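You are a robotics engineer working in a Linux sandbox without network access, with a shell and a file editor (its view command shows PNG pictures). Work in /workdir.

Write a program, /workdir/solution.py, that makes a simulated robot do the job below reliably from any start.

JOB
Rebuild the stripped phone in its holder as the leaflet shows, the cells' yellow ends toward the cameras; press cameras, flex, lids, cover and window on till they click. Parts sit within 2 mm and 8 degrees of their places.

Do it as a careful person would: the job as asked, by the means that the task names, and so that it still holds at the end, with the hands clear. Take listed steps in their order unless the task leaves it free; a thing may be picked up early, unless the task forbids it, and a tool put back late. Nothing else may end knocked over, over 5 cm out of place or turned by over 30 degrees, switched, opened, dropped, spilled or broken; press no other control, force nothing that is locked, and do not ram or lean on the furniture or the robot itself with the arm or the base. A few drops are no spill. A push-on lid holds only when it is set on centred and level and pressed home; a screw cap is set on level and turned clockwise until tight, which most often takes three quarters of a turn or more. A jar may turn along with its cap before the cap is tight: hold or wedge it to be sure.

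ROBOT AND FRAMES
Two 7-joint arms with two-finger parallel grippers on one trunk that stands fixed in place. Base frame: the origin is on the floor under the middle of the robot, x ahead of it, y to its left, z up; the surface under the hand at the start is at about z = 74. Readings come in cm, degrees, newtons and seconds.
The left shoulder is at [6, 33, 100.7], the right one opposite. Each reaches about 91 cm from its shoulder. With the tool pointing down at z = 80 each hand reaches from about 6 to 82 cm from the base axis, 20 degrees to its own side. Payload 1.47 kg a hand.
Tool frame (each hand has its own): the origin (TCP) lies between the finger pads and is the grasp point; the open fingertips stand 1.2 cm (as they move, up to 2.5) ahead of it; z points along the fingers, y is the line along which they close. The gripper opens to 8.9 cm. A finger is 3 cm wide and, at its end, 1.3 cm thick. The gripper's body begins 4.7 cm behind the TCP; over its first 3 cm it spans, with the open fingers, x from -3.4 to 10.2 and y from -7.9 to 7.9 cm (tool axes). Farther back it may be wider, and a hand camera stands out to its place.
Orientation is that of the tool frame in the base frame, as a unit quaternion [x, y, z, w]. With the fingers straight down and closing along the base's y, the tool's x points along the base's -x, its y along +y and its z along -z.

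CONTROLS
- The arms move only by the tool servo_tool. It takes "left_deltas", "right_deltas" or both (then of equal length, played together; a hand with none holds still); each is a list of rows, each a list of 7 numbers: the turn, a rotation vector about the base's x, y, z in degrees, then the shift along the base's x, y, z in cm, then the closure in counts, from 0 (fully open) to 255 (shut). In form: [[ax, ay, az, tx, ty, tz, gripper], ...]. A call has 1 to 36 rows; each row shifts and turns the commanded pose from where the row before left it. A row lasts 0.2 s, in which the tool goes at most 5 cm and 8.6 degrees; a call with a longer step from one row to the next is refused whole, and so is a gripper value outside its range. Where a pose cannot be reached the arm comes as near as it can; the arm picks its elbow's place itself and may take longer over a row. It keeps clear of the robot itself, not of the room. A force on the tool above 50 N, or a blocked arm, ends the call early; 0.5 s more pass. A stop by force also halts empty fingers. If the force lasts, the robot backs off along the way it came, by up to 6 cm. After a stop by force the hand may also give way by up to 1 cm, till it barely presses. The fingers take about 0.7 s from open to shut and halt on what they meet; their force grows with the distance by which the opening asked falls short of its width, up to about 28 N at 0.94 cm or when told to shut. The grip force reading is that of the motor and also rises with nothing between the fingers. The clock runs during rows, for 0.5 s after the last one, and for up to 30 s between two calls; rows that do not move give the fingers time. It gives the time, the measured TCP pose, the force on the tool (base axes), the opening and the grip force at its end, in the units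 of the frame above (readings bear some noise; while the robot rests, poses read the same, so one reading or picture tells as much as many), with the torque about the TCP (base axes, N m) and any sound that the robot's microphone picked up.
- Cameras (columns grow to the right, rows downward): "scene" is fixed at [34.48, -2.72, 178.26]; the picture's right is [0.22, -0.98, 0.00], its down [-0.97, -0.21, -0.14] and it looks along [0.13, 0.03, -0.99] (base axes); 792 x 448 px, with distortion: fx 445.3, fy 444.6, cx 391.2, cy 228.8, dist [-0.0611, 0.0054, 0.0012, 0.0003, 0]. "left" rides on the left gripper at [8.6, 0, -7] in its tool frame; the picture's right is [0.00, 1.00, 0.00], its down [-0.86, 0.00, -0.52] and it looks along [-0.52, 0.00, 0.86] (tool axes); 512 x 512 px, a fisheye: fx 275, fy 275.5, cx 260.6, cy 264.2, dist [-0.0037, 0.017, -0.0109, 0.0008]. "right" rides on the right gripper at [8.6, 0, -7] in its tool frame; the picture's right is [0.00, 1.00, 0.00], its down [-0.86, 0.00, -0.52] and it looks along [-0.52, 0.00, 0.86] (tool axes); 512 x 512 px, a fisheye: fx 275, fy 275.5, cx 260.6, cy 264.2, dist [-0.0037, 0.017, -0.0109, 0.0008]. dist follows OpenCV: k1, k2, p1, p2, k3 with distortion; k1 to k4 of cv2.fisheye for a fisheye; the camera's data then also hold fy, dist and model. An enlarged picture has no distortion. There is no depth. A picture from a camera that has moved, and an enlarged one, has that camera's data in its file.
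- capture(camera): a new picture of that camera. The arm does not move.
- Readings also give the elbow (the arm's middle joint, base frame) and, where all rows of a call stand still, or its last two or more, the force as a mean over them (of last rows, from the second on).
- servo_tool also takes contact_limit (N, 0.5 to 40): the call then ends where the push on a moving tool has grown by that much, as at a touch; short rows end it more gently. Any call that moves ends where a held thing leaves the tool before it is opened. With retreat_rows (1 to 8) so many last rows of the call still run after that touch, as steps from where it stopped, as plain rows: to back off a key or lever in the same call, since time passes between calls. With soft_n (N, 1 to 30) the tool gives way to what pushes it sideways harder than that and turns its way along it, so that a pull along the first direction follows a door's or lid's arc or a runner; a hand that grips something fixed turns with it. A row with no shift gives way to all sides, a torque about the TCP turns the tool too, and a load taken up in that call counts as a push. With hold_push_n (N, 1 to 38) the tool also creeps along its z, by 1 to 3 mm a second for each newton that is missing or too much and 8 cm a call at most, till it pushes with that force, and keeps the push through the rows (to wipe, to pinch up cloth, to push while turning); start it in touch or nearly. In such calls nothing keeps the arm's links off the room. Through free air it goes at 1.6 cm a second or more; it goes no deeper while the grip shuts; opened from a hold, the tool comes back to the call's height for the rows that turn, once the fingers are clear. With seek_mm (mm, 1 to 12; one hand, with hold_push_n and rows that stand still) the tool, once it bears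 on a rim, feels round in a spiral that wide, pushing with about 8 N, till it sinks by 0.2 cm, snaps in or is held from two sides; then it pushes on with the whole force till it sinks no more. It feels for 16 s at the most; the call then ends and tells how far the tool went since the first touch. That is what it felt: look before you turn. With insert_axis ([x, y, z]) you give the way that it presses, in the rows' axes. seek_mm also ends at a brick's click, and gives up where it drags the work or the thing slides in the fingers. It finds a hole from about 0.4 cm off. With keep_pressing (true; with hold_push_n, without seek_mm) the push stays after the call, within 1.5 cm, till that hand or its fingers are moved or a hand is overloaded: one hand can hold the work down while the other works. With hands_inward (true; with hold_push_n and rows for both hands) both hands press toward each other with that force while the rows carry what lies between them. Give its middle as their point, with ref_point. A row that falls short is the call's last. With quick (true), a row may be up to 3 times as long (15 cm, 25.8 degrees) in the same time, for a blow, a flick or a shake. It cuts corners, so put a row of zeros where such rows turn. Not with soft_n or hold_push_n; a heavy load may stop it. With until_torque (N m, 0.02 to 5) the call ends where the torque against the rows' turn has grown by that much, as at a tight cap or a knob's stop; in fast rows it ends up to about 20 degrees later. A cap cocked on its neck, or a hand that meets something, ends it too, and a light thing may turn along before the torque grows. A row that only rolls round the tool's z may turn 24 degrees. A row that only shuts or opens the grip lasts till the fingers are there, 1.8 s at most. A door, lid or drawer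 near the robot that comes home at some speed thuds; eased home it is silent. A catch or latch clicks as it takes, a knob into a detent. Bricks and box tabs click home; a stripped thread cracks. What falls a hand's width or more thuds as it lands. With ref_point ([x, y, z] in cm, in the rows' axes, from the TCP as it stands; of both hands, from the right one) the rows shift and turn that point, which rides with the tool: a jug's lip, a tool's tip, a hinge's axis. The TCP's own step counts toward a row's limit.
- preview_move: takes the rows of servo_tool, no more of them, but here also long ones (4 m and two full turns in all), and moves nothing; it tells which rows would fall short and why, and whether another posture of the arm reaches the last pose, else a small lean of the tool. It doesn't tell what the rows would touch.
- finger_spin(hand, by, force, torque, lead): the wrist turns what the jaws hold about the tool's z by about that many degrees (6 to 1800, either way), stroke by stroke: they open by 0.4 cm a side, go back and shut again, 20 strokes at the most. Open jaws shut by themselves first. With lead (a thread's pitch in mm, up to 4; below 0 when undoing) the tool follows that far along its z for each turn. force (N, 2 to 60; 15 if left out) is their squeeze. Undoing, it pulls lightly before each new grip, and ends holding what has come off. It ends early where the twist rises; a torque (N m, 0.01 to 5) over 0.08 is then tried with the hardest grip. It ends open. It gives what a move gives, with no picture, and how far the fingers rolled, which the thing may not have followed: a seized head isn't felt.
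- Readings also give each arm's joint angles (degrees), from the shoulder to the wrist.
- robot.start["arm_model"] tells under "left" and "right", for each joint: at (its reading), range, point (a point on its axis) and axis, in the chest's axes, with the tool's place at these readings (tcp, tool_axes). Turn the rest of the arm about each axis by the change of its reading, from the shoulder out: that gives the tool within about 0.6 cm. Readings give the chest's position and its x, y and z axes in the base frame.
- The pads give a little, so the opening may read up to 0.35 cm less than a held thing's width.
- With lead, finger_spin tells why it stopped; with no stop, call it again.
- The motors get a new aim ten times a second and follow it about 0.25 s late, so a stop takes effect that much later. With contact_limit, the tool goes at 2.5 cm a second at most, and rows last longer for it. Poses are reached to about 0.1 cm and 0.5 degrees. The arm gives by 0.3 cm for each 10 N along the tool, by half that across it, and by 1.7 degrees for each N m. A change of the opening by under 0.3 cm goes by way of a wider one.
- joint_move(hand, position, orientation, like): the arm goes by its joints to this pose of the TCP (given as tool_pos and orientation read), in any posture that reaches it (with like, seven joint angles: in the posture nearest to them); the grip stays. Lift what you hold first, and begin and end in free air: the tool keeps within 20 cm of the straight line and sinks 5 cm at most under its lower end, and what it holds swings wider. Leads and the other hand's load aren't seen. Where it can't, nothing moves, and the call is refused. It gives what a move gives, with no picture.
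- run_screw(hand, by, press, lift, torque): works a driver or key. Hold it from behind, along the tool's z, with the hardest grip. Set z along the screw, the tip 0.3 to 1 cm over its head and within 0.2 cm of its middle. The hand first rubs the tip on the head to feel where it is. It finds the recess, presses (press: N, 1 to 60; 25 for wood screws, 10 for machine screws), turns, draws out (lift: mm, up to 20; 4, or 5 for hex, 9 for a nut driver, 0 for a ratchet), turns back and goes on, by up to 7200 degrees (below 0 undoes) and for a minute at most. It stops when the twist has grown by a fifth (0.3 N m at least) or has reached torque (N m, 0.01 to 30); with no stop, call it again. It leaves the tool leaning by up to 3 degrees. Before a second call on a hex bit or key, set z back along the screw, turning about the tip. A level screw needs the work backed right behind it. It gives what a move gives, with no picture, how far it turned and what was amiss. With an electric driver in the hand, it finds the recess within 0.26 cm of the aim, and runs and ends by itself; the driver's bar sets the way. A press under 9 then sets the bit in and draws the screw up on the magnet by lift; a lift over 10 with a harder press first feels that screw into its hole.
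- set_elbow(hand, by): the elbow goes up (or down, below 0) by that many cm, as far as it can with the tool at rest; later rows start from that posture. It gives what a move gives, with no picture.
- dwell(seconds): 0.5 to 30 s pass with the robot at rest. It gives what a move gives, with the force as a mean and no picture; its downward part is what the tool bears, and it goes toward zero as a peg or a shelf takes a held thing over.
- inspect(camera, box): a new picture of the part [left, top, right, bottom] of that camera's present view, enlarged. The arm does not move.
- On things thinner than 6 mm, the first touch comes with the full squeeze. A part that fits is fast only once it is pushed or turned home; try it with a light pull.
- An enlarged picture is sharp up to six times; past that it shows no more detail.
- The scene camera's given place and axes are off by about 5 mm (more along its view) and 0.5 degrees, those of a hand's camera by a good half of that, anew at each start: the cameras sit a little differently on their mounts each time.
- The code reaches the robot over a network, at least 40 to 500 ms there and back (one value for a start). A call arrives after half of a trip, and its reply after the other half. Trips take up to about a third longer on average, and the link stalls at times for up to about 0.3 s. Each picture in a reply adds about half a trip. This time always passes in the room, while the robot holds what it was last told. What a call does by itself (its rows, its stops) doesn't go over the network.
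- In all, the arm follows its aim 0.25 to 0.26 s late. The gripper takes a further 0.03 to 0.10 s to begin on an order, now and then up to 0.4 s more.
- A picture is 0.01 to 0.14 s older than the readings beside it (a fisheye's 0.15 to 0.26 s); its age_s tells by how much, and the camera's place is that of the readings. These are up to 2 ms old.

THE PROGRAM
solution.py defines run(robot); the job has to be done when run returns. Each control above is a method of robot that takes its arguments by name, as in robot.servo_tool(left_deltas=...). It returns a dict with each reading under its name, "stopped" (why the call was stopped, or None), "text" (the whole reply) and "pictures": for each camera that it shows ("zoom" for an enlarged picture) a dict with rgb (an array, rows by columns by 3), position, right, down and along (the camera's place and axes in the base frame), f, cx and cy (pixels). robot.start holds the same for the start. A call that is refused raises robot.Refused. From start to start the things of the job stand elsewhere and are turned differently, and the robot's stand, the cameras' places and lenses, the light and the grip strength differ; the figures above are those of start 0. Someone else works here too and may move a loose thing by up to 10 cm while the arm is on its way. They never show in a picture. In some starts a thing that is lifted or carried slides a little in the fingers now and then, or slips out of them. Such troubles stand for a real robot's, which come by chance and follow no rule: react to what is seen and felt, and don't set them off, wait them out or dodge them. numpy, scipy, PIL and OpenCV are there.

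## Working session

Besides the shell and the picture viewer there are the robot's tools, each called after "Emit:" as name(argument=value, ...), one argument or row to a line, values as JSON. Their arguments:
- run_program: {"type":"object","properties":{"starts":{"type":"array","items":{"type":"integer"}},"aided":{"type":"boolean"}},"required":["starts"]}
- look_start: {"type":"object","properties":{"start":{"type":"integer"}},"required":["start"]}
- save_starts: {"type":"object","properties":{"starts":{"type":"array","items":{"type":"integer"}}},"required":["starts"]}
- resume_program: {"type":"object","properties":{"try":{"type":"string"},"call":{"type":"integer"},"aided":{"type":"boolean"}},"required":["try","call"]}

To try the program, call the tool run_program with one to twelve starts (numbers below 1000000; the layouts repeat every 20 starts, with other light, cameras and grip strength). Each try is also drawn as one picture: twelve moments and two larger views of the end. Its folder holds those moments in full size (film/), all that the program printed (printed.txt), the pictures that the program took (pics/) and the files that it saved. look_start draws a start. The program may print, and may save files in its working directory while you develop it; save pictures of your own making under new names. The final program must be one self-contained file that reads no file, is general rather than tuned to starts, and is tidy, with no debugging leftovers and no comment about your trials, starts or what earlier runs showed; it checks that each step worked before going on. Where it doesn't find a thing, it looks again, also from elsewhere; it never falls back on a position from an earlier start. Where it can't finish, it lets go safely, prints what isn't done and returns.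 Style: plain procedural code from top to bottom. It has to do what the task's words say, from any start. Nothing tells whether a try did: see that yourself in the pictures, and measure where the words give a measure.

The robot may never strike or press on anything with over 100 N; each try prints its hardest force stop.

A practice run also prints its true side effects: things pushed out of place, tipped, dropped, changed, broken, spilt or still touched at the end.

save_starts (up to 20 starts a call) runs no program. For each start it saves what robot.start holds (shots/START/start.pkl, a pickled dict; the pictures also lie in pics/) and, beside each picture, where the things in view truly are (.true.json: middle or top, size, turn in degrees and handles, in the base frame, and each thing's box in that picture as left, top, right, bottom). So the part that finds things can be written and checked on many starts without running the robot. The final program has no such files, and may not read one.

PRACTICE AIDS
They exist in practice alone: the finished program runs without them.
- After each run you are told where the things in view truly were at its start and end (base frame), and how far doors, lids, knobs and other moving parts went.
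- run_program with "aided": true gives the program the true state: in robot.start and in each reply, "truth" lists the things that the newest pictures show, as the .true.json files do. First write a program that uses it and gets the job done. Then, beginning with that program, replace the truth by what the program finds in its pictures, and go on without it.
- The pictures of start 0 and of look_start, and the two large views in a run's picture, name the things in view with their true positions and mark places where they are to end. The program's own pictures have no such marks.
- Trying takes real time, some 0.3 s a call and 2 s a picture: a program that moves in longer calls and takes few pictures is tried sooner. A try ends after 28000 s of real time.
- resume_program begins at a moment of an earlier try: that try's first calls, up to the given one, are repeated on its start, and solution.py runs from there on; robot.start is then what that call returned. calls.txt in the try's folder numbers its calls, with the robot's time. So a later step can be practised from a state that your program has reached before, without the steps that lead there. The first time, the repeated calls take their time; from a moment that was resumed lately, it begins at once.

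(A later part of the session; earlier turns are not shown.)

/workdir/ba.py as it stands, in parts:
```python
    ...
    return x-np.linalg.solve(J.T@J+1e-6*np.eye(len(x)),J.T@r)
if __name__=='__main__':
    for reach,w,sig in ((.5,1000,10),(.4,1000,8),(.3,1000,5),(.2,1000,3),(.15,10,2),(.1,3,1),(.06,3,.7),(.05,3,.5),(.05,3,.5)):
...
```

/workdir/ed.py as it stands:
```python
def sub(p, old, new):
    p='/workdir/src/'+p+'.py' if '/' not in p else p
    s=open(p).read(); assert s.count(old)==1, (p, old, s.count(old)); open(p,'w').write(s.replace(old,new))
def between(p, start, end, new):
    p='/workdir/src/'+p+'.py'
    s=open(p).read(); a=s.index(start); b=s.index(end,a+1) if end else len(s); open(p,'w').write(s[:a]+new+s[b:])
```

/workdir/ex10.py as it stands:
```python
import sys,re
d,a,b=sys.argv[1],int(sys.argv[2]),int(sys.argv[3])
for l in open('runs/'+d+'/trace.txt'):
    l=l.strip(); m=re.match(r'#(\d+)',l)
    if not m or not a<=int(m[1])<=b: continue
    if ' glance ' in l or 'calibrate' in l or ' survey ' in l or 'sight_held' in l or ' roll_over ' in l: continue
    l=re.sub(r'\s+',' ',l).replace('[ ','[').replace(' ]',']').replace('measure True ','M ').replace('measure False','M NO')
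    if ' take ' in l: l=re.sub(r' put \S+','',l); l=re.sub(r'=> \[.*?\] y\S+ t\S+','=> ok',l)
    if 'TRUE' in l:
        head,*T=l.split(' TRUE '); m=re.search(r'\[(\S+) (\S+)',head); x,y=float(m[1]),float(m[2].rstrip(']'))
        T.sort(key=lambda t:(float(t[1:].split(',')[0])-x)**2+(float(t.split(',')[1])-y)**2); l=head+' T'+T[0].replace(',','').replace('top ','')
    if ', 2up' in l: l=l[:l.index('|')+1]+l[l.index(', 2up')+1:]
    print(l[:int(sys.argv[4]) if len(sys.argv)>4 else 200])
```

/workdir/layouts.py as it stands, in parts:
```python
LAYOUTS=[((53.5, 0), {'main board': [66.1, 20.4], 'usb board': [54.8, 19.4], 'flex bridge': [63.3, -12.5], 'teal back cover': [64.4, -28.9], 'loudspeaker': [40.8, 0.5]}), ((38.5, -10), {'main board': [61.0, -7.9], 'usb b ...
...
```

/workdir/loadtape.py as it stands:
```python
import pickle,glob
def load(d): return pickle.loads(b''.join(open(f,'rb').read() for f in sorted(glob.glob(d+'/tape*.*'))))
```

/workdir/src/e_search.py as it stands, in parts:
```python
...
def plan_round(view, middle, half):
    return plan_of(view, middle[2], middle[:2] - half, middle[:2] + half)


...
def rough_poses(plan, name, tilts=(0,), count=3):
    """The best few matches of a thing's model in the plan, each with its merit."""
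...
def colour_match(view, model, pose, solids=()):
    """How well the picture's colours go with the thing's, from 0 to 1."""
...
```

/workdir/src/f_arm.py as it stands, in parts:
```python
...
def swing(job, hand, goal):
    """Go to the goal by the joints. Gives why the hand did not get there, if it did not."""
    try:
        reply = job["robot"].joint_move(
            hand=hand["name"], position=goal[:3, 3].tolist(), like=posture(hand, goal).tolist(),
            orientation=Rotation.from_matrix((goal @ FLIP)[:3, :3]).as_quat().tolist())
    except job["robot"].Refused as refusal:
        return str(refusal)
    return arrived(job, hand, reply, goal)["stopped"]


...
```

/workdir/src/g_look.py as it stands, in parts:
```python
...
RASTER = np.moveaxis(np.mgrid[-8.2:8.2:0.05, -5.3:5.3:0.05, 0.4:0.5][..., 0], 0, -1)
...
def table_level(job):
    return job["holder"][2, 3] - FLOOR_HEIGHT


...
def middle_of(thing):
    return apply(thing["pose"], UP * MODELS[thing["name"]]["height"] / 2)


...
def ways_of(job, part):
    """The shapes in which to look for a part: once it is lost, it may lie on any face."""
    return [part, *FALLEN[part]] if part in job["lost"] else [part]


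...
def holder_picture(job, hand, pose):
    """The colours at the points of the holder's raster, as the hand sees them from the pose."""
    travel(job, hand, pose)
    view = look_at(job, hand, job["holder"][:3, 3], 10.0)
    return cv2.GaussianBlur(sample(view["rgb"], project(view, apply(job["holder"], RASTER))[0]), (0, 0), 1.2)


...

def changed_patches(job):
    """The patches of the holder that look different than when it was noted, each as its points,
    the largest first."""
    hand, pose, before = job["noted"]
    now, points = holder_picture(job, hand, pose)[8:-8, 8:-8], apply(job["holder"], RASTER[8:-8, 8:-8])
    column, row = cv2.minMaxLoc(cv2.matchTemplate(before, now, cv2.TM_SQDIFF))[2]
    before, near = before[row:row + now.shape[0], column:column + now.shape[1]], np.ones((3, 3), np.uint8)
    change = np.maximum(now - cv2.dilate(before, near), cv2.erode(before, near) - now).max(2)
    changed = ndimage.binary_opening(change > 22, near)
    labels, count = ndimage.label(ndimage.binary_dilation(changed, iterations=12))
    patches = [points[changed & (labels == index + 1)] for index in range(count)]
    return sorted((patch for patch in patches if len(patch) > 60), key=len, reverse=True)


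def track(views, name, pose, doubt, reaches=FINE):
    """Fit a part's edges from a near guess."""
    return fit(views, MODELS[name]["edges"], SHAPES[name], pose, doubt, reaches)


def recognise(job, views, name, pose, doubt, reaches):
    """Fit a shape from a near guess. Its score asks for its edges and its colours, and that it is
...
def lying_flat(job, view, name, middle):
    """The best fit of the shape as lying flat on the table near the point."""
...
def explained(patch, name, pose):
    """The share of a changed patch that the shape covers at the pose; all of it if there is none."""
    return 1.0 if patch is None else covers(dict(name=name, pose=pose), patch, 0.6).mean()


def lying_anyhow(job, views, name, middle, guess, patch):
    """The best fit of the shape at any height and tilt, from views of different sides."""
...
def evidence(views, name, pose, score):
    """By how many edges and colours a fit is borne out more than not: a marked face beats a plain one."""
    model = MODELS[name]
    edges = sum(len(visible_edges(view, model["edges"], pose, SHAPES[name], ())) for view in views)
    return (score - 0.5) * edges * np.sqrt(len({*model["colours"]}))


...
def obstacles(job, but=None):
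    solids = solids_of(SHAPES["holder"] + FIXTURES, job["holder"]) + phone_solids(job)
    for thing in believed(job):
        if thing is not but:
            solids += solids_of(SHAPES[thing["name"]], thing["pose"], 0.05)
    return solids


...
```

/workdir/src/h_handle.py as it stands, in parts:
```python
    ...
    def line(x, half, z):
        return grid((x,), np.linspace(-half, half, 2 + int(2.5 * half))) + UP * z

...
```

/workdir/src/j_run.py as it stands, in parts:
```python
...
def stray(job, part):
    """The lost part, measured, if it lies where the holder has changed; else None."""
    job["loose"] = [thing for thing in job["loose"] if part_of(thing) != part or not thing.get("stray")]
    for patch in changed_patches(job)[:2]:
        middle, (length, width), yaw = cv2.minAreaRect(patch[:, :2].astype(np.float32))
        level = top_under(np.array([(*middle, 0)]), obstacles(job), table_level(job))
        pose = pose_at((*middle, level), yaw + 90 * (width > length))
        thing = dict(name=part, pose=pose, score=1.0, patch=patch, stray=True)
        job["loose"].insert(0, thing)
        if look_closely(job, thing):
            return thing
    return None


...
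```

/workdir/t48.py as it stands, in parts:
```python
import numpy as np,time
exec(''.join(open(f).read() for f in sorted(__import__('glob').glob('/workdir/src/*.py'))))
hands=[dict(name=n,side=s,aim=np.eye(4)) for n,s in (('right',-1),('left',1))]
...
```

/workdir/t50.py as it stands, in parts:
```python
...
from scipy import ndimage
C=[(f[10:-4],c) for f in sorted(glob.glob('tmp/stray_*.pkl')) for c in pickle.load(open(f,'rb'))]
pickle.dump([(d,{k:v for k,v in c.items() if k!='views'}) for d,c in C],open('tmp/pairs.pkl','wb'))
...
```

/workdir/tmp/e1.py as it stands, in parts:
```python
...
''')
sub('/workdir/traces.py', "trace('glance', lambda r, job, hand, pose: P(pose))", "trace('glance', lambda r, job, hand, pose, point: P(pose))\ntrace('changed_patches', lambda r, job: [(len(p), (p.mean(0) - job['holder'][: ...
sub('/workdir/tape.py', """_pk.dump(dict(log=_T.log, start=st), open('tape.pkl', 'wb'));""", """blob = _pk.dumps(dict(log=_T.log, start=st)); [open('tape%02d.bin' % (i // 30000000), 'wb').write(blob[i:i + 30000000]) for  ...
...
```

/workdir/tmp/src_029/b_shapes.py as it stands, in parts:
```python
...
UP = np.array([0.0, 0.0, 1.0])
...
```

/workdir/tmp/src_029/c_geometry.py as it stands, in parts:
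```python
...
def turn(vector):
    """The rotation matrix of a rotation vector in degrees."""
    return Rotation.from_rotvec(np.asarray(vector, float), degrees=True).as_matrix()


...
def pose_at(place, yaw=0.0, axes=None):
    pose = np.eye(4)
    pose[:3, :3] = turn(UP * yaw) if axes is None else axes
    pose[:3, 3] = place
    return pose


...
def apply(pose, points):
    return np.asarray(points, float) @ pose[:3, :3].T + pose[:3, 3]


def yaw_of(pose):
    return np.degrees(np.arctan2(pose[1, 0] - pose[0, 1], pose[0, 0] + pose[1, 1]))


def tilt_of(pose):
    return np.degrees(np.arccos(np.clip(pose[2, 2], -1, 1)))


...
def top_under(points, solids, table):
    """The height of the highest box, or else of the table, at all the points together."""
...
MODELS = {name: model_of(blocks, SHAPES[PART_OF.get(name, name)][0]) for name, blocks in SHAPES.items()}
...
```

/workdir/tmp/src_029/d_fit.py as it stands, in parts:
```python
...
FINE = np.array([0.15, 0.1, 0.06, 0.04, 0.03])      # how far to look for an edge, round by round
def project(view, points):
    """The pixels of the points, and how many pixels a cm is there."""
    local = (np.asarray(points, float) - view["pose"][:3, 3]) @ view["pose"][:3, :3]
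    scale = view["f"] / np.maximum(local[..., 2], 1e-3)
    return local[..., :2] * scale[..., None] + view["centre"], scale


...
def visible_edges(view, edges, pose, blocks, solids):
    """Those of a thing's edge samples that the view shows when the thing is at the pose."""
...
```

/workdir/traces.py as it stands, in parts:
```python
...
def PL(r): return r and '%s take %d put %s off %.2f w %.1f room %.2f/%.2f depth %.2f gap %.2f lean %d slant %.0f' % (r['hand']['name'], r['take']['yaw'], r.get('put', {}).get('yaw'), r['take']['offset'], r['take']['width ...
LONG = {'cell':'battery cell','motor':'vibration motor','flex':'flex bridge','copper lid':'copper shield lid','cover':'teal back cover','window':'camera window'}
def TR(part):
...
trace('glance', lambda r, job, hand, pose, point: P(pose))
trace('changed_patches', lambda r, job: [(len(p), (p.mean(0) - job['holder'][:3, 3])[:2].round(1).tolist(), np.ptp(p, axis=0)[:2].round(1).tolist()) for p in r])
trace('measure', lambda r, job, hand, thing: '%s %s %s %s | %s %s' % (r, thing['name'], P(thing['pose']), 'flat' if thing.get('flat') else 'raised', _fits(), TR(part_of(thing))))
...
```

View /workdir/tmp/m.png

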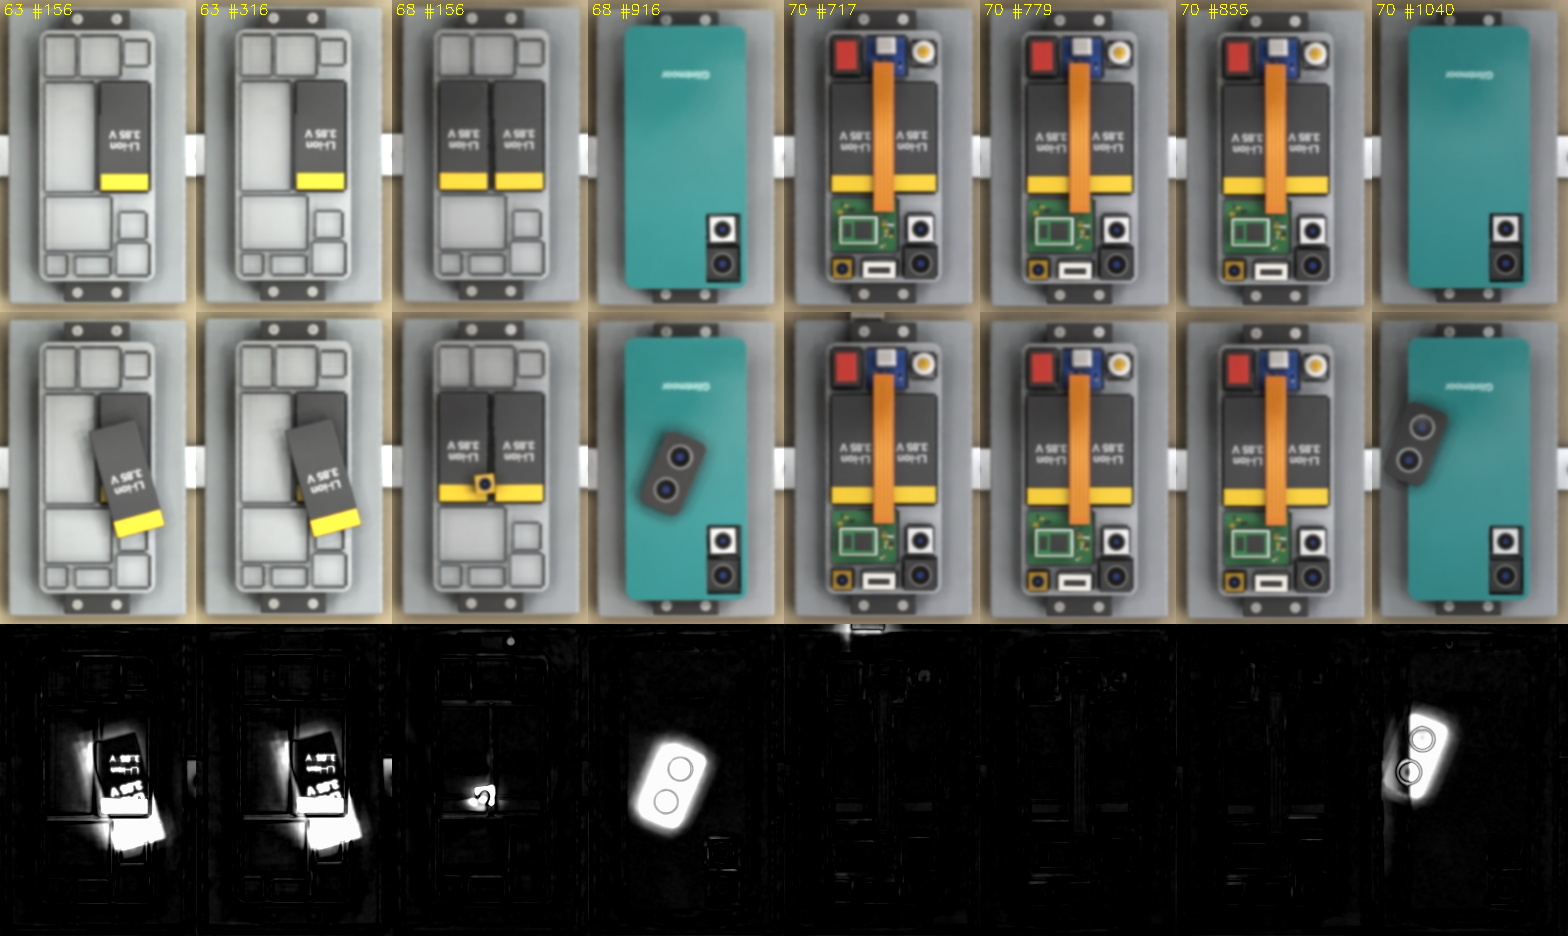

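```bash
cd /workdir && export OMP_NUM_THREADS=1 && python3 - <<'EOF'
from ed import sub, between
between('g_look','def changed_patches(job):','def track(views','''def changed_patches(before, now):
    """Where two pictures of the holder differ by more than a shift and their brightness: patches,
    each as its points in the phone's frame, the largest first."""
    now, points, near = now[8:-8, 8:-8], RASTER[8:-8, 8:-8], np.ones((3, 3), np.uint8)
    column, row = cv2.minMaxLoc(cv2.matchTemplate(before, now, cv2.TM_CCOEFF_NORMED))[3]
    before = before[row:row + now.shape[0], column:column + now.shape[1]]
    now = now * np.median(before / (now + 1), (0, 1))
    change = np.maximum(now - cv2.dilate(before, near), cv2.erode(before, near) - now).max(2)
    changed = ndimage.binary_opening(change > 30, near)
    labels, count = ndimage.label(ndimage.binary_dilation(changed, iterations=12))
    patches = [points[changed & (labels == index + 1)] for index in range(count)]
    return sorted((patch for patch in patches if len(patch) > 60), key=len, reverse=True)


''')
sub('j_run','''    for patch in changed_patches(job)[:2]:
''','''    hand, pose, before = job["noted"]
    for patch in changed_patches(before, holder_picture(job, hand, pose))[:2]:
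        patch = apply(job["holder"], patch)
''')
sub('/workdir/traces.py',"lambda r, job: [(len(p), (p.mean(0) - job['holder'][:3, 3])[:2]","lambda r, a, b: [(len(p), p.mean(0)[:2]")
EOF
cat > t52.py <<'EOF'
import sys,pickle,glob,time,numpy as np,cv2
exec(''.join(open(f).read() for f in sorted(glob.glob('/workdir/src/*.py'))))
LONG = {'cell':'battery cell','motor':'vibration motor','flex':'flex bridge','copper lid':'copper shield lid','cover':'teal back cover','window':'camera window'}
np.set_printoptions(precision=2,suppress=True,linewidth=200)
def cases():
    for f in sorted(glob.glob('tmp/stray_*.pkl')):
        for c in pickle.load(open(f,'rb')):
            c['id']='%s:%d'%(f[-6:-4],c['n'])
            if c['views'] is None: continue
            if len(sys.argv)>1 and c['id'] not in sys.argv[1:] and c['id'][:2] not in sys.argv[1:]: continue
            P=changed_patches(c['before'].astype('f4'),c['now'].astype('f4'))
            if not P: continue
            c['patch']=apply(c['holder'],P[0]); c['views']=[dict(v,rgb=v['rgb'].astype('f4')) for v in c['views']]
            c['job']=dict(holder=c['holder'],filled=c['filled'],lost=c['lost'],loose=c['loose'])
            T=[t for t in c['truth'] if t['name']==LONG.get(c['part'],c['part'])]
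            T=[t for t in T if not(c['part']=='cell' and abs(t['centre'][2]-76.9)<.05 and t.get('yaw')==-90)]
            c['T']=min(T,key=lambda t:np.hypot(*(np.array(t['centre'][:2])-c['patch'].mean(0)[:2]))) if T else None
            yield c
if __name__=='__main__':
  for c in cases():
    job,part,patch,T=c['job'],c['part'],c['patch'],c['T']; t0=time.process_time()
    middle,(length,width),yaw=cv2.minAreaRect(patch[:,:2].astype('f4'))
    if np.hypot(*(np.array(middle)-c['middle'][:2]))>2.5: print(c['id'],'other place'); continue
    level=top_under(np.array([(*middle,0)]),obstacles(job),table_level(job))
    mid=np.array([*middle,level+MODELS[part]['height']/2])
    fits={n:lying_flat(job,c['views'][0],n,mid) for n in ways_of(job,part)}
    fits={n:lying_anyhow(job,c['views'],n,mid,g,patch) for n,(g,_) in fits.items()}
    names=[n for n,(p,s) in fits.items() if s>(0.45 if n==part else 0.65)]
    best=max(names,key=lambda n:evidence(c['views'],n,*fits[n])) if names else None
    s=' '.join('%s %.2f'%((n[len(part):].split() or ['up'])[-1],f[1]) for n,f in fits.items())
    if best:
        m=middle_of(dict(name=best,pose=fits[best][0])); s+=' -> %s err %s t%.0f'%(best,(m-T['centre']).round(1) if T else None,tilt_of(fits[best][0]))
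    print(c['id'],part,s,'| T',T and (np.round(np.array(T['centre'])-c['holder'][:3,3],1).tolist(),T.get('tilt',0)),'%.0fs'%(time.process_time()-t0),flush=True)
EOF
(python3 t52.py 63 74 68 > tmp/a.txt & python3 t52.py 61 67 70 > tmp/b.txt; wait); cat tmp/a.txt tmp/b.txt
```

```text
63:120 cell up 0.45 down 0.53 side 0.39 | T ([21.7, 24.5, -2.3], 0) 10s
63:156 cell up 0.41 down 0.46 side 0.33 | T ([0.5, 1.4, 0.8], 0) 9s
63:316 cell up 0.73 down 0.67 side 0.20 -> cell err [ 0.  -0.1 -0. ] t0 | T ([0.5, 1.4, 0.8], 0) 7s
68:156 front camera up 0.90 down 0.89 side 0.75 -> front camera err [-0.   0.1  0.1] t0 | T ([0.9, -0.3, 0.8], 0) 10s
68:505 motor up 0.83 down 0.72 side 0.56 -> motor err [0.  0.  0.1] t0 | T ([-5.2, 2.0, 0.3], 0) 9s
68:916 window up 0.90 down 0.86 side 0.32 -> window err [0.  0.1 0. ] t1 | T ([0.2, -0.6, 1.2], 0) 11s
74:96 cell up 0.51 down 0.43 side 0.16 -> cell err [-0.1  0.   0.1] t9 | T ([3.5, -0.7, 0.5], 0) 11s
74:239 earpiece up 0.84 down 0.85 end 0.63 side 0.60 -> earpiece err [-0.1 -0.  -0. ] t13 | T ([3.0, 1.7, 0.4], 14) 15s
74:456 zoom camera up 0.50 down 0.73 side 0.54 -> zoom camera upside down err [ 0.1 -0.2 -0.3] t0 | T ([3.2, 0.9, 0.6], 180) 13s
74:767 loudspeaker up 0.84 down 0.63 end 0.27 side 0.43 -> loudspeaker err [-0.  -0.1 -0. ] t1 | T ([-6.1, -4.2, -1.1], 0) 10s
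61:101 cell up 0.80 down 0.79 side 0.43 -> cell err [ 0.  -0.  -0.1] t22 | T ([1.1, 6.2, -1.6], 21) 9s
61:580 zoom camera up 0.97 down 0.97 side 0.73 -> zoom camera err [ 0.1 -0.   0. ] t0 | T ([5.6, -0.8, 0.9], 0) 8s
61:715 loudspeaker up 0.88 down 0.44 end 0.54 side 0.45 -> loudspeaker err [ 0.  -0.   0.1] t1 | T ([0.7, -1.4, 0.8], 0) 10s
61:900 copper lid up 0.72 down 0.50 end 0.40 side 0.50 -> copper lid err [ 0.  0. -0.] t2 | T ([2.9, -4.4, -1.2], 0) 14s
67:150 cell up 0.84 down 0.82 side 0.35 -> cell err [ 0.1 -0.1 -0. ] t0 | T ([-4.3, -1.4, 0.5], 0) 12s
67:328 usb board up 0.86 down 0.84 end 0.56 side 0.44 -> usb board err [ 0.1 -0.   0.1] t2 | T ([-2.9, -1.6, 0.8], 0) 16s
67:350 usb board up 0.83 down 0.41 end 0.00 side 0.26 -> usb board err [ 0.1 -0.1  0.1] t3 | T ([-2.9, -1.7, 0.8], 0) 17s
67:407 usb board up 0.82 down 0.92 end 0.44 side 0.03 -> usb board err [ 0.1 -0.  -0. ] t3 | T ([-5.8, 0.7, 0.5], 0) 13s
67:958 cover up 0.22 down 0.14 | T ([-2.2, -4.6, -0.5], 34) 6s
67:997 cover up 0.26 down 0.19 | T ([-2.1, -4.6, -0.5], 34) 6s
67:1037 cover up 0.20 down 0.23 | T ([-2.1, -4.6, -0.5], 34) 7s
67:1057 cover up 0.21 down 0.20 | T ([-2.0, -4.6, -0.5], 34) 7s
67:1078 cover up 0.25 down 0.20 | T ([-2.0, -4.6, -0.5], 34) 10s
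67:1118 cover up 0.21 down 0.17 | T ([-1.9, -4.6, -0.5], 34) 13s
67:1138 cover up 0.22 down 0.14 | T ([-1.9, -4.6, -0.5], 34) 12s
67:1180 cover up 0.24 down 0.21 | T ([-1.9, -4.6, -0.5], 34) 16s
67:1200 cover up 0.22 down 0.21 | T ([-1.8, -4.6, -0.5], 34) 12s
67:1254 cover up 0.24 down 0.16 | T ([-1.8, -4.6, -0.5], 34) 14s
70:183 front camera up 0.94 down 0.93 side 0.68 -> front camera err [ 0.1 -0.   0. ] t0 | T ([2.8, 0.1, 0.3], 0) 12s
70:332 main board up 0.25 down 0.17 | T ([10.4, 2.0, -2.3], 0) 7s
70:353 main board up 0.09 down 0.17 | T ([10.3, 1.9, -2.3], 0) 5s
70:377 main board up 0.62 down 0.39 -> main board err [ 0. -0.  0.] t0 | T ([10.1, 1.8, -2.3], 0) 4s
70:544 motor up 0.97 down 0.97 side 0.33 -> motor err [ 0.1 -0.1  0. ] t1 | T ([-3.5, -2.0, 0.8], 0) 5s
70:691 speaker lid up 0.40 down 0.19 end 0.16 side 0.05 | T ([-8.4, -0.7, -1.6], 130) 7s
70:717 other place
70:755 speaker lid up 0.15 down 0.57 end 0.56 side 0.32 | T ([-8.4, -0.7, -1.6], 130) 11s
70:1040 window up 0.86 down 0.87 side 0.32 -> window err [ 0.1 -0.1  0. ] t1 | T ([-1.2, -2.4, 1.2], 0) 9s
```

```bash
cd /workdir && export OMP_NUM_THREADS=1 && cat > t53.py <<'EOF'
from t52 import *
ims=[]
for c in cases():
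    job,part,patch,T,views=c['job'],c['part'],c['patch'],c['T'],c['views']
    model=MODELS[part]; print(c['id'],T)
    middle,(length,width),yaw=cv2.minAreaRect(patch[:,:2].astype('f4'))
    level=top_under(np.array([(*middle,0)]),obstacles(job),table_level(job)); mid=np.array([*middle,level+model['height']/2]); print('mid',mid)
    best=None
    for a in range(0,360,30) if T.get('tilt',0)>3 else (0,):
        ax=turn(T.get('tilt',0)*turn(UP*a)[:,0])@turn(UP*(T['yaw']+90)); p=pose_at(np.array(T['centre'])-ax[:,2]*model['height']/2,axes=ax)
        r=recognise(job,views,part,p,(1,1,1,15,15,20),(0.3,*FINE[:3]*max(1,model['size']/2.5)))
        if best is None or r[1]>best[1]: best=r
    p=best[0]
    print(' from truth %.2f'%best[1],p[:3,3],'t%.0f'%tilt_of(p),'shares',[round(track([v],part,p,np.full(6,.01),(0.05,))[1],2) for v in views],'colours',[round(colour_match(v,model,p),2) for v in views],'explained %.2f'%explained(patch,part,p))
    tilts=(0, 18, 35, 50) if model["radius"] < 2.5 else (0, 12, 24, 36)
    for v in views:
        im=v['rgb'].clip(0,255).astype('u1')[...,::-1].copy()
        for x,y in project(v,apply(p,visible_edges(v,model['edges'],p,model['blocks'],())[:,0]))[0]: cv2.circle(im,(int(x),int(y)),2,(0,255,0),-1)
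        R=rough_poses(plan_round(v,mid+UP*.4,model['radius']+1.5),part,tilts,count=6)
        print('  ',['%.2f e%.2f y%.0f t%.0f'%(m,explained(patch,part,q),yaw_of(q),tilt_of(q)) for m,q in R])
        for m,q in R[:1]:
            for x,y in project(v,apply(q,visible_edges(v,model['edges'],q,model['blocks'],())[:,0]))[0]: cv2.circle(im,(int(x),int(y)),2,(0,0,255),-1)
        ims.append(cv2.resize(im[::-1,::-1],(420,420),interpolation=cv2.INTER_AREA))
while len(ims)%4: ims.append(ims[0]*0)
cv2.imwrite('tmp/m.png',np.vstack([np.hstack(ims[i:i+4]) for i in range(0,len(ims),4)]))
EOF
python3 t53.py 63:156 74:96 67:958 70:691
```

```text
63:156 {'name': 'battery cell', 'centre': [49.0, -3.5, 77.4], 'size': [2.4, 5.4, 0.6], 'yaw': -75.0, 'tilt': 0, 'foot_top_z': [77.1, 77.7]}
mid [49.11 -3.95 77.48]
 from truth 0.84 [48.97 -3.67 77.01] t1 shares [np.float64(0.83), np.float64(0.84)] colours [np.float64(0.8), np.float64(0.74)] explained 0.99
   ['0.71 e0.93 y11 t12', '0.66 e0.85 y11 t36', '0.49 e0.73 y-169 t36', '0.47 e0.97 y32 t12', '0.42 e0.70 y-11 t12', '0.39 e0.75 y85 t24']
   ['0.59 e0.89 y21 t24', '0.51 e0.57 y0 t24', '0.43 e0.97 y32 t36', '0.42 e0.64 y32 t36', '0.38 e0.68 y-148 t36', '0.38 e0.53 y95 t12']
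67:958 {'name': 'teal back cover', 'centre': [36.3, -14.7, 76.1], 'size': [5.9, 12.8, 1.0], 'yaw': -101.0, 'tilt': 34, 'foot_top_z': [74.0, 78.1]}
mid [ 37.09 -12.92  77.29]
 from truth 0.53 [ 36.36 -14.57  75.64] t34 shares [np.float64(0.72), np.float64(0.84)] colours [np.float64(0.36), np.float64(0.2)] explained 1.00
   ['0.26 e0.93 y0 t24', '0.25 e1.00 y176 t36']
   ['0.27 e0.82 y36 t36', '0.24 e0.93 y22 t36', '0.22 e0.72 y36 t36']
70:691 {'name': 'speaker lid', 'centre': [35.1, -10.8, 75.0], 'size': [1.7, 2.2, 0.4], 'yaw': -90.0, 'tilt': 130, 'foot_top_z': [74.0, 76.0]}
mid [ 35.94 -11.39  75.25]
 from truth 0.00 [ 34.99 -11.07  74.84] t129 shares [np.float64(0.38), np.float64(0.57)] colours [0.0, 0.0] explained 1.00
   ['0.54 e1.00 y34 t50', '0.50 e0.97 y11 t35', '0.47 e0.01 y146 t50', '0.45 e1.00 y56 t50', '0.44 e0.92 y34 t50', '0.44 e0.91 y22 t35']
   ['0.65 e1.00 y79 t50', '0.51 e0.04 y0 t35', '0.50 e1.00 y79 t50', '0.49 e0.62 y79 t50', '0.48 e1.00 y0 t35', '0.48 e1.00 y0 t35']
74:96 {'name': 'battery cell', 'centre': [42.0, -0.7, 77.1], 'size': [2.4, 5.4, 0.6], 'yaw': -95.0, 'tilt': 0, 'foot_top_z': [76.8, 77.4]}
mid [41.78 -0.94 77.1 ]
 from truth 0.76 [41.85 -0.76 76.77] t1 shares [np.float64(0.83), np.float64(0.73)] colours [np.float64(0.88), np.float64(0.75)] explained 1.00
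   ['0.73 e0.99 y0 t0', '0.60 e0.82 y0 t24', '0.57 e0.90 y11 t24', '0.52 e0.54 y-21 t24', '0.44 e0.62 y32 t36', '0.40 e0.40 y-95 t24']
   ['0.60 e1.00 y0 t36', '0.42 e0.54 y0 t36', '0.42 e0.51 y-85 t12', '0.40 e0.29 y-95 t36', '0.39 e0.54 y-85 t24', '0.39 e0.86 y-11 t36']
```

View /workdir/tmp/m.png

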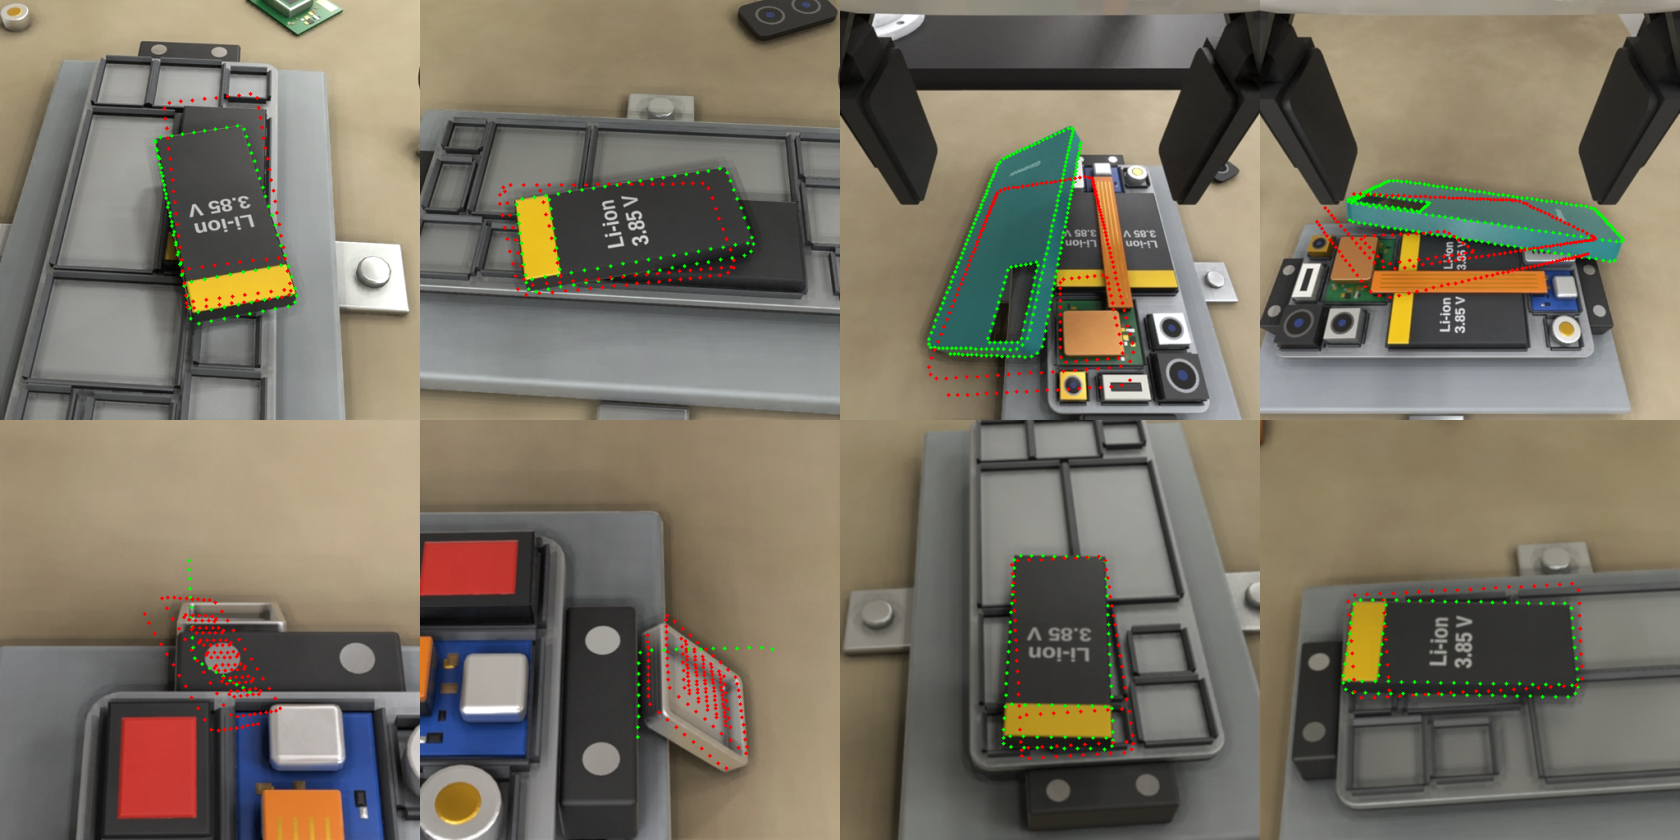

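```bash
cd /workdir && python3 ex10.py 031_start67 950 1060 200 | head -24; echo; python3 ex10.py 031_start74 855 1200 190 | grep -v "changed_patches \[\]" | head -48
```

```text
#950 take cover right take 180 off 0.00 w 5.9 room 0.95/2.50 depth 0.60 gap 0.00 lean 0 slant 0 => ok w 5.96 depth 0.71
#953 DROP cover [-3.42 -3.89]
#956 look_for cover [35.09 -13.98 81.61]: cover 0.40 [20. -9.1] z0.0; cover 0.21 [36.9 -14.6] z-0.0 T[36.3 -14.7 76.1] 78.10 y-11 t34
#958 changed_patches [(14512, [-2.4, -3.4], [12.8, 4.2])]
#964 M NO cover [37.12 -12.9 76.82] y180.0 t0.0 raised | 2up 0.24 z3.5 t21, 2down 0.17 z2.5 t36 T[36.3 -14.7 76.1] 78.10 y-11 t34
#971 M NO cover [19.96 -9.1 74.01] y0.0 t0.0 raised | 2up 0.00 z0.5 t3, 2down 0.00 z0.4 t2 T[36.3 -14.7 76.1] 78.10 y-11 t34
#986 M cover [36.61 -14.54 75.73] y-11.1 t33.6 raised | 2up 0.54 z1.7 t34, 2down 0.27 z1.1 t20 T[36.3 -14.7 76.1] 78.10 y-11 t34
#995 press [-2.01 -4.98] 3 drag [-0.82 -2.36 0.] clicks 0
#995 slide_clear cover 0.49 [36.2 -16.]
#997 changed_patches [(14689, [-2.3, -3.4], [12.8, 4.1])]
#1003 M NO cover [37.14 -12.95 76.82] y180.0 t0.0 raised | 2up 0.20 z2.1 t36, 2down 0.21 z2.6 t31 T[36.4 -14.7 76.1] 78.10 y-11 t34
#1009 M NO cover [36.2 -15.72 75.73] y-11.1 t33.6 raised | 2up 0.41 z3.0 t26, 2down 0.28 z3.7 t32 T[36.4 -14.7 76.1] 78.10 y-11 t34
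#1026 M cover [36.6 -14.57 75.45] y-12.0 t33.6 raised | 2up 0.49 z1.5 t34, 2down 0.24 z1.0 t19 T[36.4 -14.7 76.1] 78.10 y-11 t34
#1035 press [-2. -5.02] 3 drag [-0.82 -2.36 0.] clicks 0
#1035 slide_clear cover 0.49 [36.2 -16.]
#1037 changed_patches [(14567, [-2.4, -3.4], [12.8, 4.0])]
#1043 M NO cover [37.12 -12.97 76.82] y180.0 t0.0 raised | 2up 0.22 z3.0 t40, 2down 0.19 z2.8 t30 T[36.4 -14.7 76.1] 78.10 y-11 t34
#1048 M cover [36.53 -14.51 75.68] y-10.5 t33.8 raised | 2up 0.81 z1.7 t34, 2down 0.24 z2.3 t26 T[36.4 -14.7 76.1] 78.10 y-11 t34
#1055 press [-2.11 -4.96] 3 drag [-0.85 -2.35 0.] clicks 0
#1055 slide_clear cover 0.49 [36.1 -15.9]
#1057 changed_patches [(14624, [-2.4, -3.4], [12.7, 4.1])]

#855 press [-1.19 -0.04] 3 drag [0.22 0.04 -0.] clicks 1
#860 press [-0.97 -0.] 12 drag None clicks 1
#865 press [1.98 0.] 12 drag None clicks 1
#870 press [-3.93 -0.] 12 drag None clicks 1
#870 settle SETTLED flex True
#877 M NO speaker lid [34.66 12.82 74.01] y154.5 t0.0 flat | 2up 0.01 z0.3 t2 T[33.4 10.0 74.9] 75.70 y153 t90
#964 M NO speaker lid [71.54 23.42 73.93] y-7.7 t2.5 raised | 2up 0.45 z2.2 t55 T[33.4 10.0 74.9] 75.70 y153 t90
#967 joint_move stopped: the force on the tool passed its limit at 50 N (the readings are from after the stop); the commanded pose is now the measured one
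#973 M NO speaker lid [71.25 14.46 74.2] y91.7 t1.1 raised | 2up 0.26 z0.9 t32 T[33.4 10.0 74.9] 75.70 y153 t90
#976 joint_move stopped: the force on the tool passed its limit at 53 N (the readings are from after the stop); the commanded pose is now the measured one
#980 M NO speaker lid [71.97 -9.89 73.89] y105.7 t1.8 raised | 2up 0.21 z0.3 t49 T[33.4 10.0 74.9] 75.70 y153 t90
#985 M NO speaker lid [72.02 -6.42 74.1] y89.9 t1.2 raised | 2up 0.34 z0.6 t39 T[33.4 10.0 74.9] 75.70 y153 t90
#990 M NO speaker lid [33.47 9.87 74.29] y148.2 t0.4 raised | 2up 0.36 z0.8 t60 T[33.4 10.0 74.9] 75.70 y153 t90
#993 M cover [32.89 -23.22 74.01] y-161.8 t0.0 flat | up 0.88 z0.0 t0 T[32.8 -23.1 74.5] 75.00 y198 t0
#1002 take cover right take 0 off 0.00 w 5.9 room 0.95/0.00 depth 0.60 gap 0.00 lean 0 slant 0 => ok w 5.92 depth 0.63
#1009 lay_down cover [31.45 11.96 81.61] y-160.0 t0.0
#1013 look_for speaker lid [38.45 -0.04 76.61]: speaker lid on its end 0.26 [44.5 -0.4] z0.5; speaker lid on its end 0.21 [43.9 -0.3] z2.1; speaker lid on its end 0.18 [37.8 1.3] z-0.2 T[33.
#1024 M NO speaker lid on its end [36.73 5.25 75.48] y-0.6 t22.2 raised | 2up 0.31 z0.4 t3, 2down 0.15 z-0.1 t37, 2end 0.36 z0.3 t4, 2side 0.48 z2.0 t37 T[33.4 10.0 74.9] 75.70 y157 t90
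#1032 M NO speaker lid [38.58 -7.31 74.01] y0.0 t0.0 raised | 2up 0.22 z0.4 t8, 2down 0.52 z0.9 t21, 2end 0.50 z-0.2 t8, 2side 0.44 z-0.1 t4 T[33.4 10.0 74.9] 75.70 y157 t90
#1041 M NO speaker lid on its side [36.27 5.6 75.27] y84.7 t13.6 raised | 2up 0.24 z2.9 t42, 2down 0.33 z1.2 t35, 2end 0.29 z1.9 t23, 2side 0.44 z-0.2 t24 T[33.4 10.0 74.9] 75.70 y157 t90
#1061 M NO speaker lid [38.18 -7.37 74.01] y0.0 t0.0 raised | 2up 0.25 z1.3 t36, 2down 0.43 z0.3 t14, 2end 0.26 z0.1 t4, 2side 0.56 z0.0 t2 T[33.4 10.0 74.9] 75.70 y157 t90
#1084 M NO speaker lid on its end [44.76 39.38 73.89] y104.6 t0.6 raised | 2up 0.21 z2.3 t38, 2down 0.43 z-0.3 t3, 2end 0.56 z0.3 t38, 2side 0.61 z0.1 t0 T[33.4 10.0 74.9] 75.70 y157 t90
#1093 M speaker lid on its side [27.09 40.75 74.01] y2.5 t0.0 flat | 2up 0.25 z2.0 t36, 2down 0.52 z1.3 t15, 2end 0.61 z0.1 t1, 2side 0.68 z0.1 t5 T[33.4 10.0 74.9] 75.70 y157 t90
#1098 take speaker lid on its side left take 180 off 0.00 w 2.2 room 1.70/0.00 depth 0.60 gap 0.00 lean 0 slant 0 => None w 2.76
#1114 M speaker lid on its side [26.13 40.64 74.52] y2.8 t32.2 raised | 2up 0.26 z-0.2 t3, 2down 0.44 z-0.2 t1, 2end 0.60 z0.1 t32, 2side 0.65 z0.5 t32 T[33.4 10.0 74.9] 75.70 y157 t90
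#1119 take speaker lid on its side left take 180 off 0.00 w 2.2 room 1.95/0.00 depth 0.60 gap 0.00 lean 0 slant 1 => None w 2.93
#1135 M speaker lid on its side [27.09 41.03 74.01] y3.1 t0.0 flat | 2up 0.28 z1.5 t39, 2down 0.44 z-0.2 t6, 2end 0.57 z0.6 t36, 2side 0.72 z0.3 t3 T[33.4 10.0 74.9] 75.70 y157 t90
#1140 take speaker lid on its side left take 180 off 0.00 w 2.2 room 1.70/0.00 depth 0.60 gap 0.00 lean 0 slant 0 => None w 2.62
#1156 M NO speaker lid on its side [27.09 41.03 74.01] y3.1 t0.0 raised | 2up 0.30 z1.7 t34, 2down 0.47 z-0.1 t2, 2end 0.51 z0.1 t10, 2side 0.62 z0.4 t2 T[33.4 10.0 74.9] 75.70 y157 t90
#1167 M speaker lid on its side [33.2 40.66 74.01] y-4.0 t0.0 flat | 2up 0.26 z1.3 t34, 2down 0.44 z-0.0 t5, 2end 0.52 z0.2 t42, 2side 0.71 z0.3 t6 T[33.4 10.0 74.9] 75.70 y157 t90
#1172 take speaker lid on its side left take 180 off 0.00 w 2.2 room 1.70/0.00 depth 0.60 gap 0.00 lean 0 slant 0 => None w 2.69
#1188 M NO speaker lid on its side [33.2 40.66 74.01] y-4.0 t0.0 raised | 2up 0.27 z1.2 t33, 2down 0.46 z0.6 t37, 2end 0.47 z0.5 t39, 2side 0.62 z0.5 t33 T[33.4 10.0 74.9] 75.70 y157 t90
#1199 M speaker lid on its end [32.83 39.68 74.01] y175.8 t0.0 flat | 2up 0.29 z1.4 t34, 2down 0.42 z-0.3 t6, 2end 0.66 z-0.3 t4, 2side 0.63 z-0.2 t2 T[33.4 10.0 74.9] 75.70 y157 t90
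```

```bash
cd /workdir && ls shots | head -30 | tr '\n' ' '; ls shots/0 shots/0/pics; cat layouts.py | head -20; python3 - <<'EOF'
import loadtape
L=loadtape.load('runs/031_start74')['log']
last=None
for n,e in enumerate(L):
    for t in e['r'].get('truth',[]) or []:
        if t['name']=='speaker lid':
            k=(t['centre'],t.get('tilt'))
            if k!=last: print(n+1,e['name'],k)
            last=k; seen=n
EOF
```

```text
0 1 10 11 12 13 14 15 16 17 18 19 2 3 4 5 6 7 8 9 shots/0:
pics
start.pkl

shots/0/pics:
000_left.json
000_left.png
000_left.true.json
000_right.json
000_right.png
000_right.true.json
000_scene.json
000_scene.png
000_scene.true.json
LAYOUTS=[((53.5, 0), {'main board': [66.1, 20.4], 'usb board': [54.8, 19.4], 'flex bridge': [63.3, -12.5], 'teal back cover': [64.4, -28.9], 'loudspeaker': [40.8, 0.5]}), ((38.5, -10), {'main board': [61.0, -7.9], 'usb board': [35.9, -34.4], 'flex bridge': [30.3, -0.5], 'teal back cover': [41.7, -43.7], 'loudspeaker': [53.3, -29.3]}), ((43.5, -10), {'main board': [36.5, 8.0], 'usb board': [49.4, -19.2], 'flex bridge': [33.8, -34.6], 'teal back cover': [47.1, -33.1], 'loudspeaker': [39.1, -19.8]}), ((48.5, -5), {'main board': [35.1, -1.2], 'usb board': [33.9, -29.3], 'flex bridge': [69.7, -14.9], 'teal back cover': [55.0, -28.0], 'loudspeaker': [54.6, 11.6]}), ((38.5, -5), {'main board': [46.5, -17.7], 'usb board': [25.1, -13.9], 'flex bridge': [58.1, -16.7], 'teal back cover': [32.2, -32.3], 'loudspeaker': [24.7, -2.4]}), ((38.5, 0), {'main board': [42.0, 20.2], 'usb board': [30.7, 8.9], 'flex bridge': [45.3, -15.8], 'teal back cover': [33.6, -18.9], 'loudspeaker': [44.0, 9.8]}), ((43.5, -10), {'main board': [48.8, 13.5], 'usb board': [41.9, -22.5], 'flex bridge': [58.9, -26.9], 'teal back cover': [38.6, -35.3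], 'loudspeaker': [51.9, -24.1]}), ((38.5, -10), {'main board': [32.0, 20.9], 'usb board': [46.1, -20.1], 'flex bridge': [58.5, -23.4], 'teal back cover': [44.8, -37.4], 'loudspeaker': [37.2, -25.2]}), ((38.5, -5), {'main board': [43.2, 10.9], 'usb board': [28.3, 17.7], 'flex bridge': [28.5, -30.7], 'teal back cover': [41.1, -24.9], 'loudspeaker': [61.5, -0.2]}), ((48.5, -15), {'main board': [53.5, 2.0], 'usb board': [40.5, -24.0], 'flex bridge': [42.2, -31.4], 'teal back cover': [49.1, -40.3], 'loudspeaker': [42.2, -2.2]}), ((43.5, -10), {'main board': [55.4, 19.5], 'usb board': [32.4, -15.3], 'flex bridge': [49.9, -17.0], 'teal back cover': [47.8, -30.0], 'loudspeaker': [31.4, 3.7]}), ((38.5, -5), {'main board': [33.8, 4.1], 'usb board': [40.7, 7.6], 'flex bridge': [33.5, -19.2], 'teal back cover': [32.2, -32.3], 'loudspeaker': [45.1, -17.7]}), ((43.5, -5), {'main board': [35.4, -13.9], 'usb board': [51.7, -18.5], 'flex bridge': [50.0, -24.9], 'teal back cover': [51.4, -35.0], 'loudspeaker': [58.4, -16.1]}), ((38.5, -5), {'main board': [35.6, -18.4], 'usb board': [34.9, 13.3], 'flex bridge': [50.4, 11.8], 'teal back cover': [49.8, -28.7], 'loudspeaker': [39.1, 7.4]}), ((38.5, 0), {'main board': [27.2, 11.3], 'usb board': [55.7, -18.2], 'flex bridge': [25.7, -3.6], 'teal back cover': [32.8, -23.1], 'loudspeaker': [25.5, -10.8]}), ((43.5, -15), {'main board': [29.4, -14.5], 'usb board': [50.8, -27.5], 'flex bridge': [32.8, -43.5], 'teal back cover': [45.9, -41.7], 'loudspeaker': [36.4, -6.5]}), ((38.5, 0), {'main board': [39.9, 15.8], 'usb board': [41.1, 10.4], 'flex bridge': [43.7, -19.7], 'teal back cover': [34.4, -24.0], 'loudspeaker': [50.7, -15.4]}), ((48.5, -5), {'main board': [39.3, 22.1], 'usb board': [55.1, -16.9], 'flex bridge': [57.9, -29.4], 'teal back cover':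 [44.7, -31.1], 'loudspeaker': [73.5, -3.4]}), ((38.5, -5), {'main board': [54.0, 12.7], 'usb board': [43.9, -15.7], 'flex bridge': [61.1, -17.7], 'teal back cover': [29.7, -26.0], 'loudspeaker': [44.2, -28.4]}), ((38.5, -5), {'main board': [28.8, 16.2], 'usb board': [41.0, -17.1], 'flex bridge': [43.3, -24.0], 'teal back cover': [40.5, -37.8], 'loudspeaker': [48.1, 7.2]})]
def layout_holder(truth):
    T={t['name']:t['centre'][:2] for t in truth}
    return np.array(min(LAYOUTS,key=lambda l:np.median([np.hypot(*(np.array(T[k])-l[1][k])) for k in l[1] if k in T]))[0]+(74.,))
1 joint_move ([34.7, 12.8, 74.2], 0)
385 servo_tool ([34.0, 11.6, 74.2], 0)
421 servo_tool ([33.4, 10.0, 74.9], 90)
552 servo_tool ([33.4, 10.1, 74.9], 85)
553 servo_tool ([33.4, 10.1, 74.9], 84)
554 servo_tool ([33.4, 10.0, 74.9], 90)
1006 servo_tool ([33.4, 10.0, 74.9], 89)
1007 servo_tool ([33.4, 10.0, 74.9], 90)
```

```bash
cd /workdir && python3 ex10.py 031_start74 355 445 190; cat > t54.py <<'EOF'
import pickle,numpy as np,cv2
from layouts import LAYOUTS
ims=[]
for k in (0,1,3,5,9,13,15,17):
    p=pickle.load(open('shots/%d/start.pkl'%k,'rb'))['pictures']['scene']; hx,hy=LAYOUTS[k][0]
    X,Y=np.meshgrid(np.arange(45,-22,-0.2),np.arange(50,-52,-0.25),indexing='ij')
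    P=np.stack([X+hx,Y+hy,X*0+74],-1)-p['position']
    L=P@np.array([p['right'],p['down'],p['along']]).T
    K=np.array([[p['f'],0,p['cx']],[0,p.get('fy',p['f']),p['cy']],[0,0,1]])
    uv=cv2.projectPoints(L.reshape(-1,3),np.zeros(3),np.zeros(3),K,np.array(p['dist'],float))[0].reshape(*X.shape,2).astype('f4')
    im=cv2.remap(p['rgb'],uv[...,0],uv[...,1],cv2.INTER_LINEAR)[...,::-1].copy()
    for x in (20,30,40): cv2.line(im,(0,int((45-x)/.2)),(408,int((45-x)/.2)),(0,0,255),1)
    for y in (37,20,0,-20,-40): cv2.line(im,(int((50-y)/.25),0),(int((50-y)/.25),335),(0,0,255),1)
    cv2.putText(im,str(k),(3,330),0,.6,(0,255,255),2); ims.append(im)
cv2.imwrite('tmp/m.png',np.vstack([np.hstack(ims[:4]),np.hstack(ims[4:])]))
EOF
python3 t54.py
```

```text
#360 M NO zoom camera [43.04 31.27 74.23] y7.4 t4.1 raised | 2up 0.01 z0.4 t4 T[41.2 21.6 74.4] 74.70 y96 t0
#369 M NO zoom camera [45.1 -27.37 74.04] y57.0 t1.8 raised | 2up 0.35 z-0.1 t12 T[41.2 21.6 74.4] 74.70 y96 t0
#375 M NO zoom camera [44.32 -28.86 73.97] y60.1 t1.6 raised | 2up 0.34 z-0.2 t15 T[41.2 21.6 74.4] 74.70 y96 t0
#380 M zoom camera [34.45 12.74 73.75] y64.3 t7.1 raised | 2up 0.51 z-0.2 t7 T[41.2 21.6 74.4] 74.70 y96 t0
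#387 press [-3.93 12.74] 3 drag [-1.08 -2.26 0.] clicks 0
#387 slide_clear zoom camera 0.49 [34. 11.6]
#392 M zoom camera [33.48 12.01 74.5] y62.6 t33.8 raised | 2up 0.51 z0.5 t34 T[41.2 21.6 74.4] 74.70 y96 t0
#396 take zoom camera right take 90 off 0.00 w 1.2 room 0.62/0.00 depth 0.60 gap 0.00 lean 0 slant 2 => None w 1.98
#404 M zoom camera [33.93 11.78 73.99] y64.0 t3.9 raised | 2up 0.52 z-0.0 t4 T[41.2 21.6 74.4] 74.70 y96 t0
#408 take zoom camera right take 180 off 1.31 w 1.2 room 0.67/0.00 depth 0.61 gap 0.00 lean 0 slant 1 => None w 1.95
#416 M zoom camera [34.18 11.08 73.88] y52.2 t50.0 raised | 2up 0.48 z-0.1 t50 T[41.2 21.6 74.4] 74.70 y96 t0
#423 press [-4.59 11.55] 3 drag [-0.9 -2.33 0.] clicks 0
#423 slide_clear zoom camera 0.49 [33.6 10.1]
#428 M NO zoom camera [33.73 9.91 73.88] y52.2 t50.0 raised | 2up 0.38 z0.2 t14 T[41.2 21.6 74.4] 74.70 y96 t0
#436 M zoom camera [41.16 21.44 74.01] y5.8 t0.0 flat | up 0.97 z0.0 t0 T[41.2 21.6 74.4] 74.70 y96 t0
#445 take zoom camera left take 180 off 0.00 w 1.2 room 0.70/0.51 depth 0.46 gap 0.00 lean 0 slant 0 => ok w 1.19 depth 0.45
```

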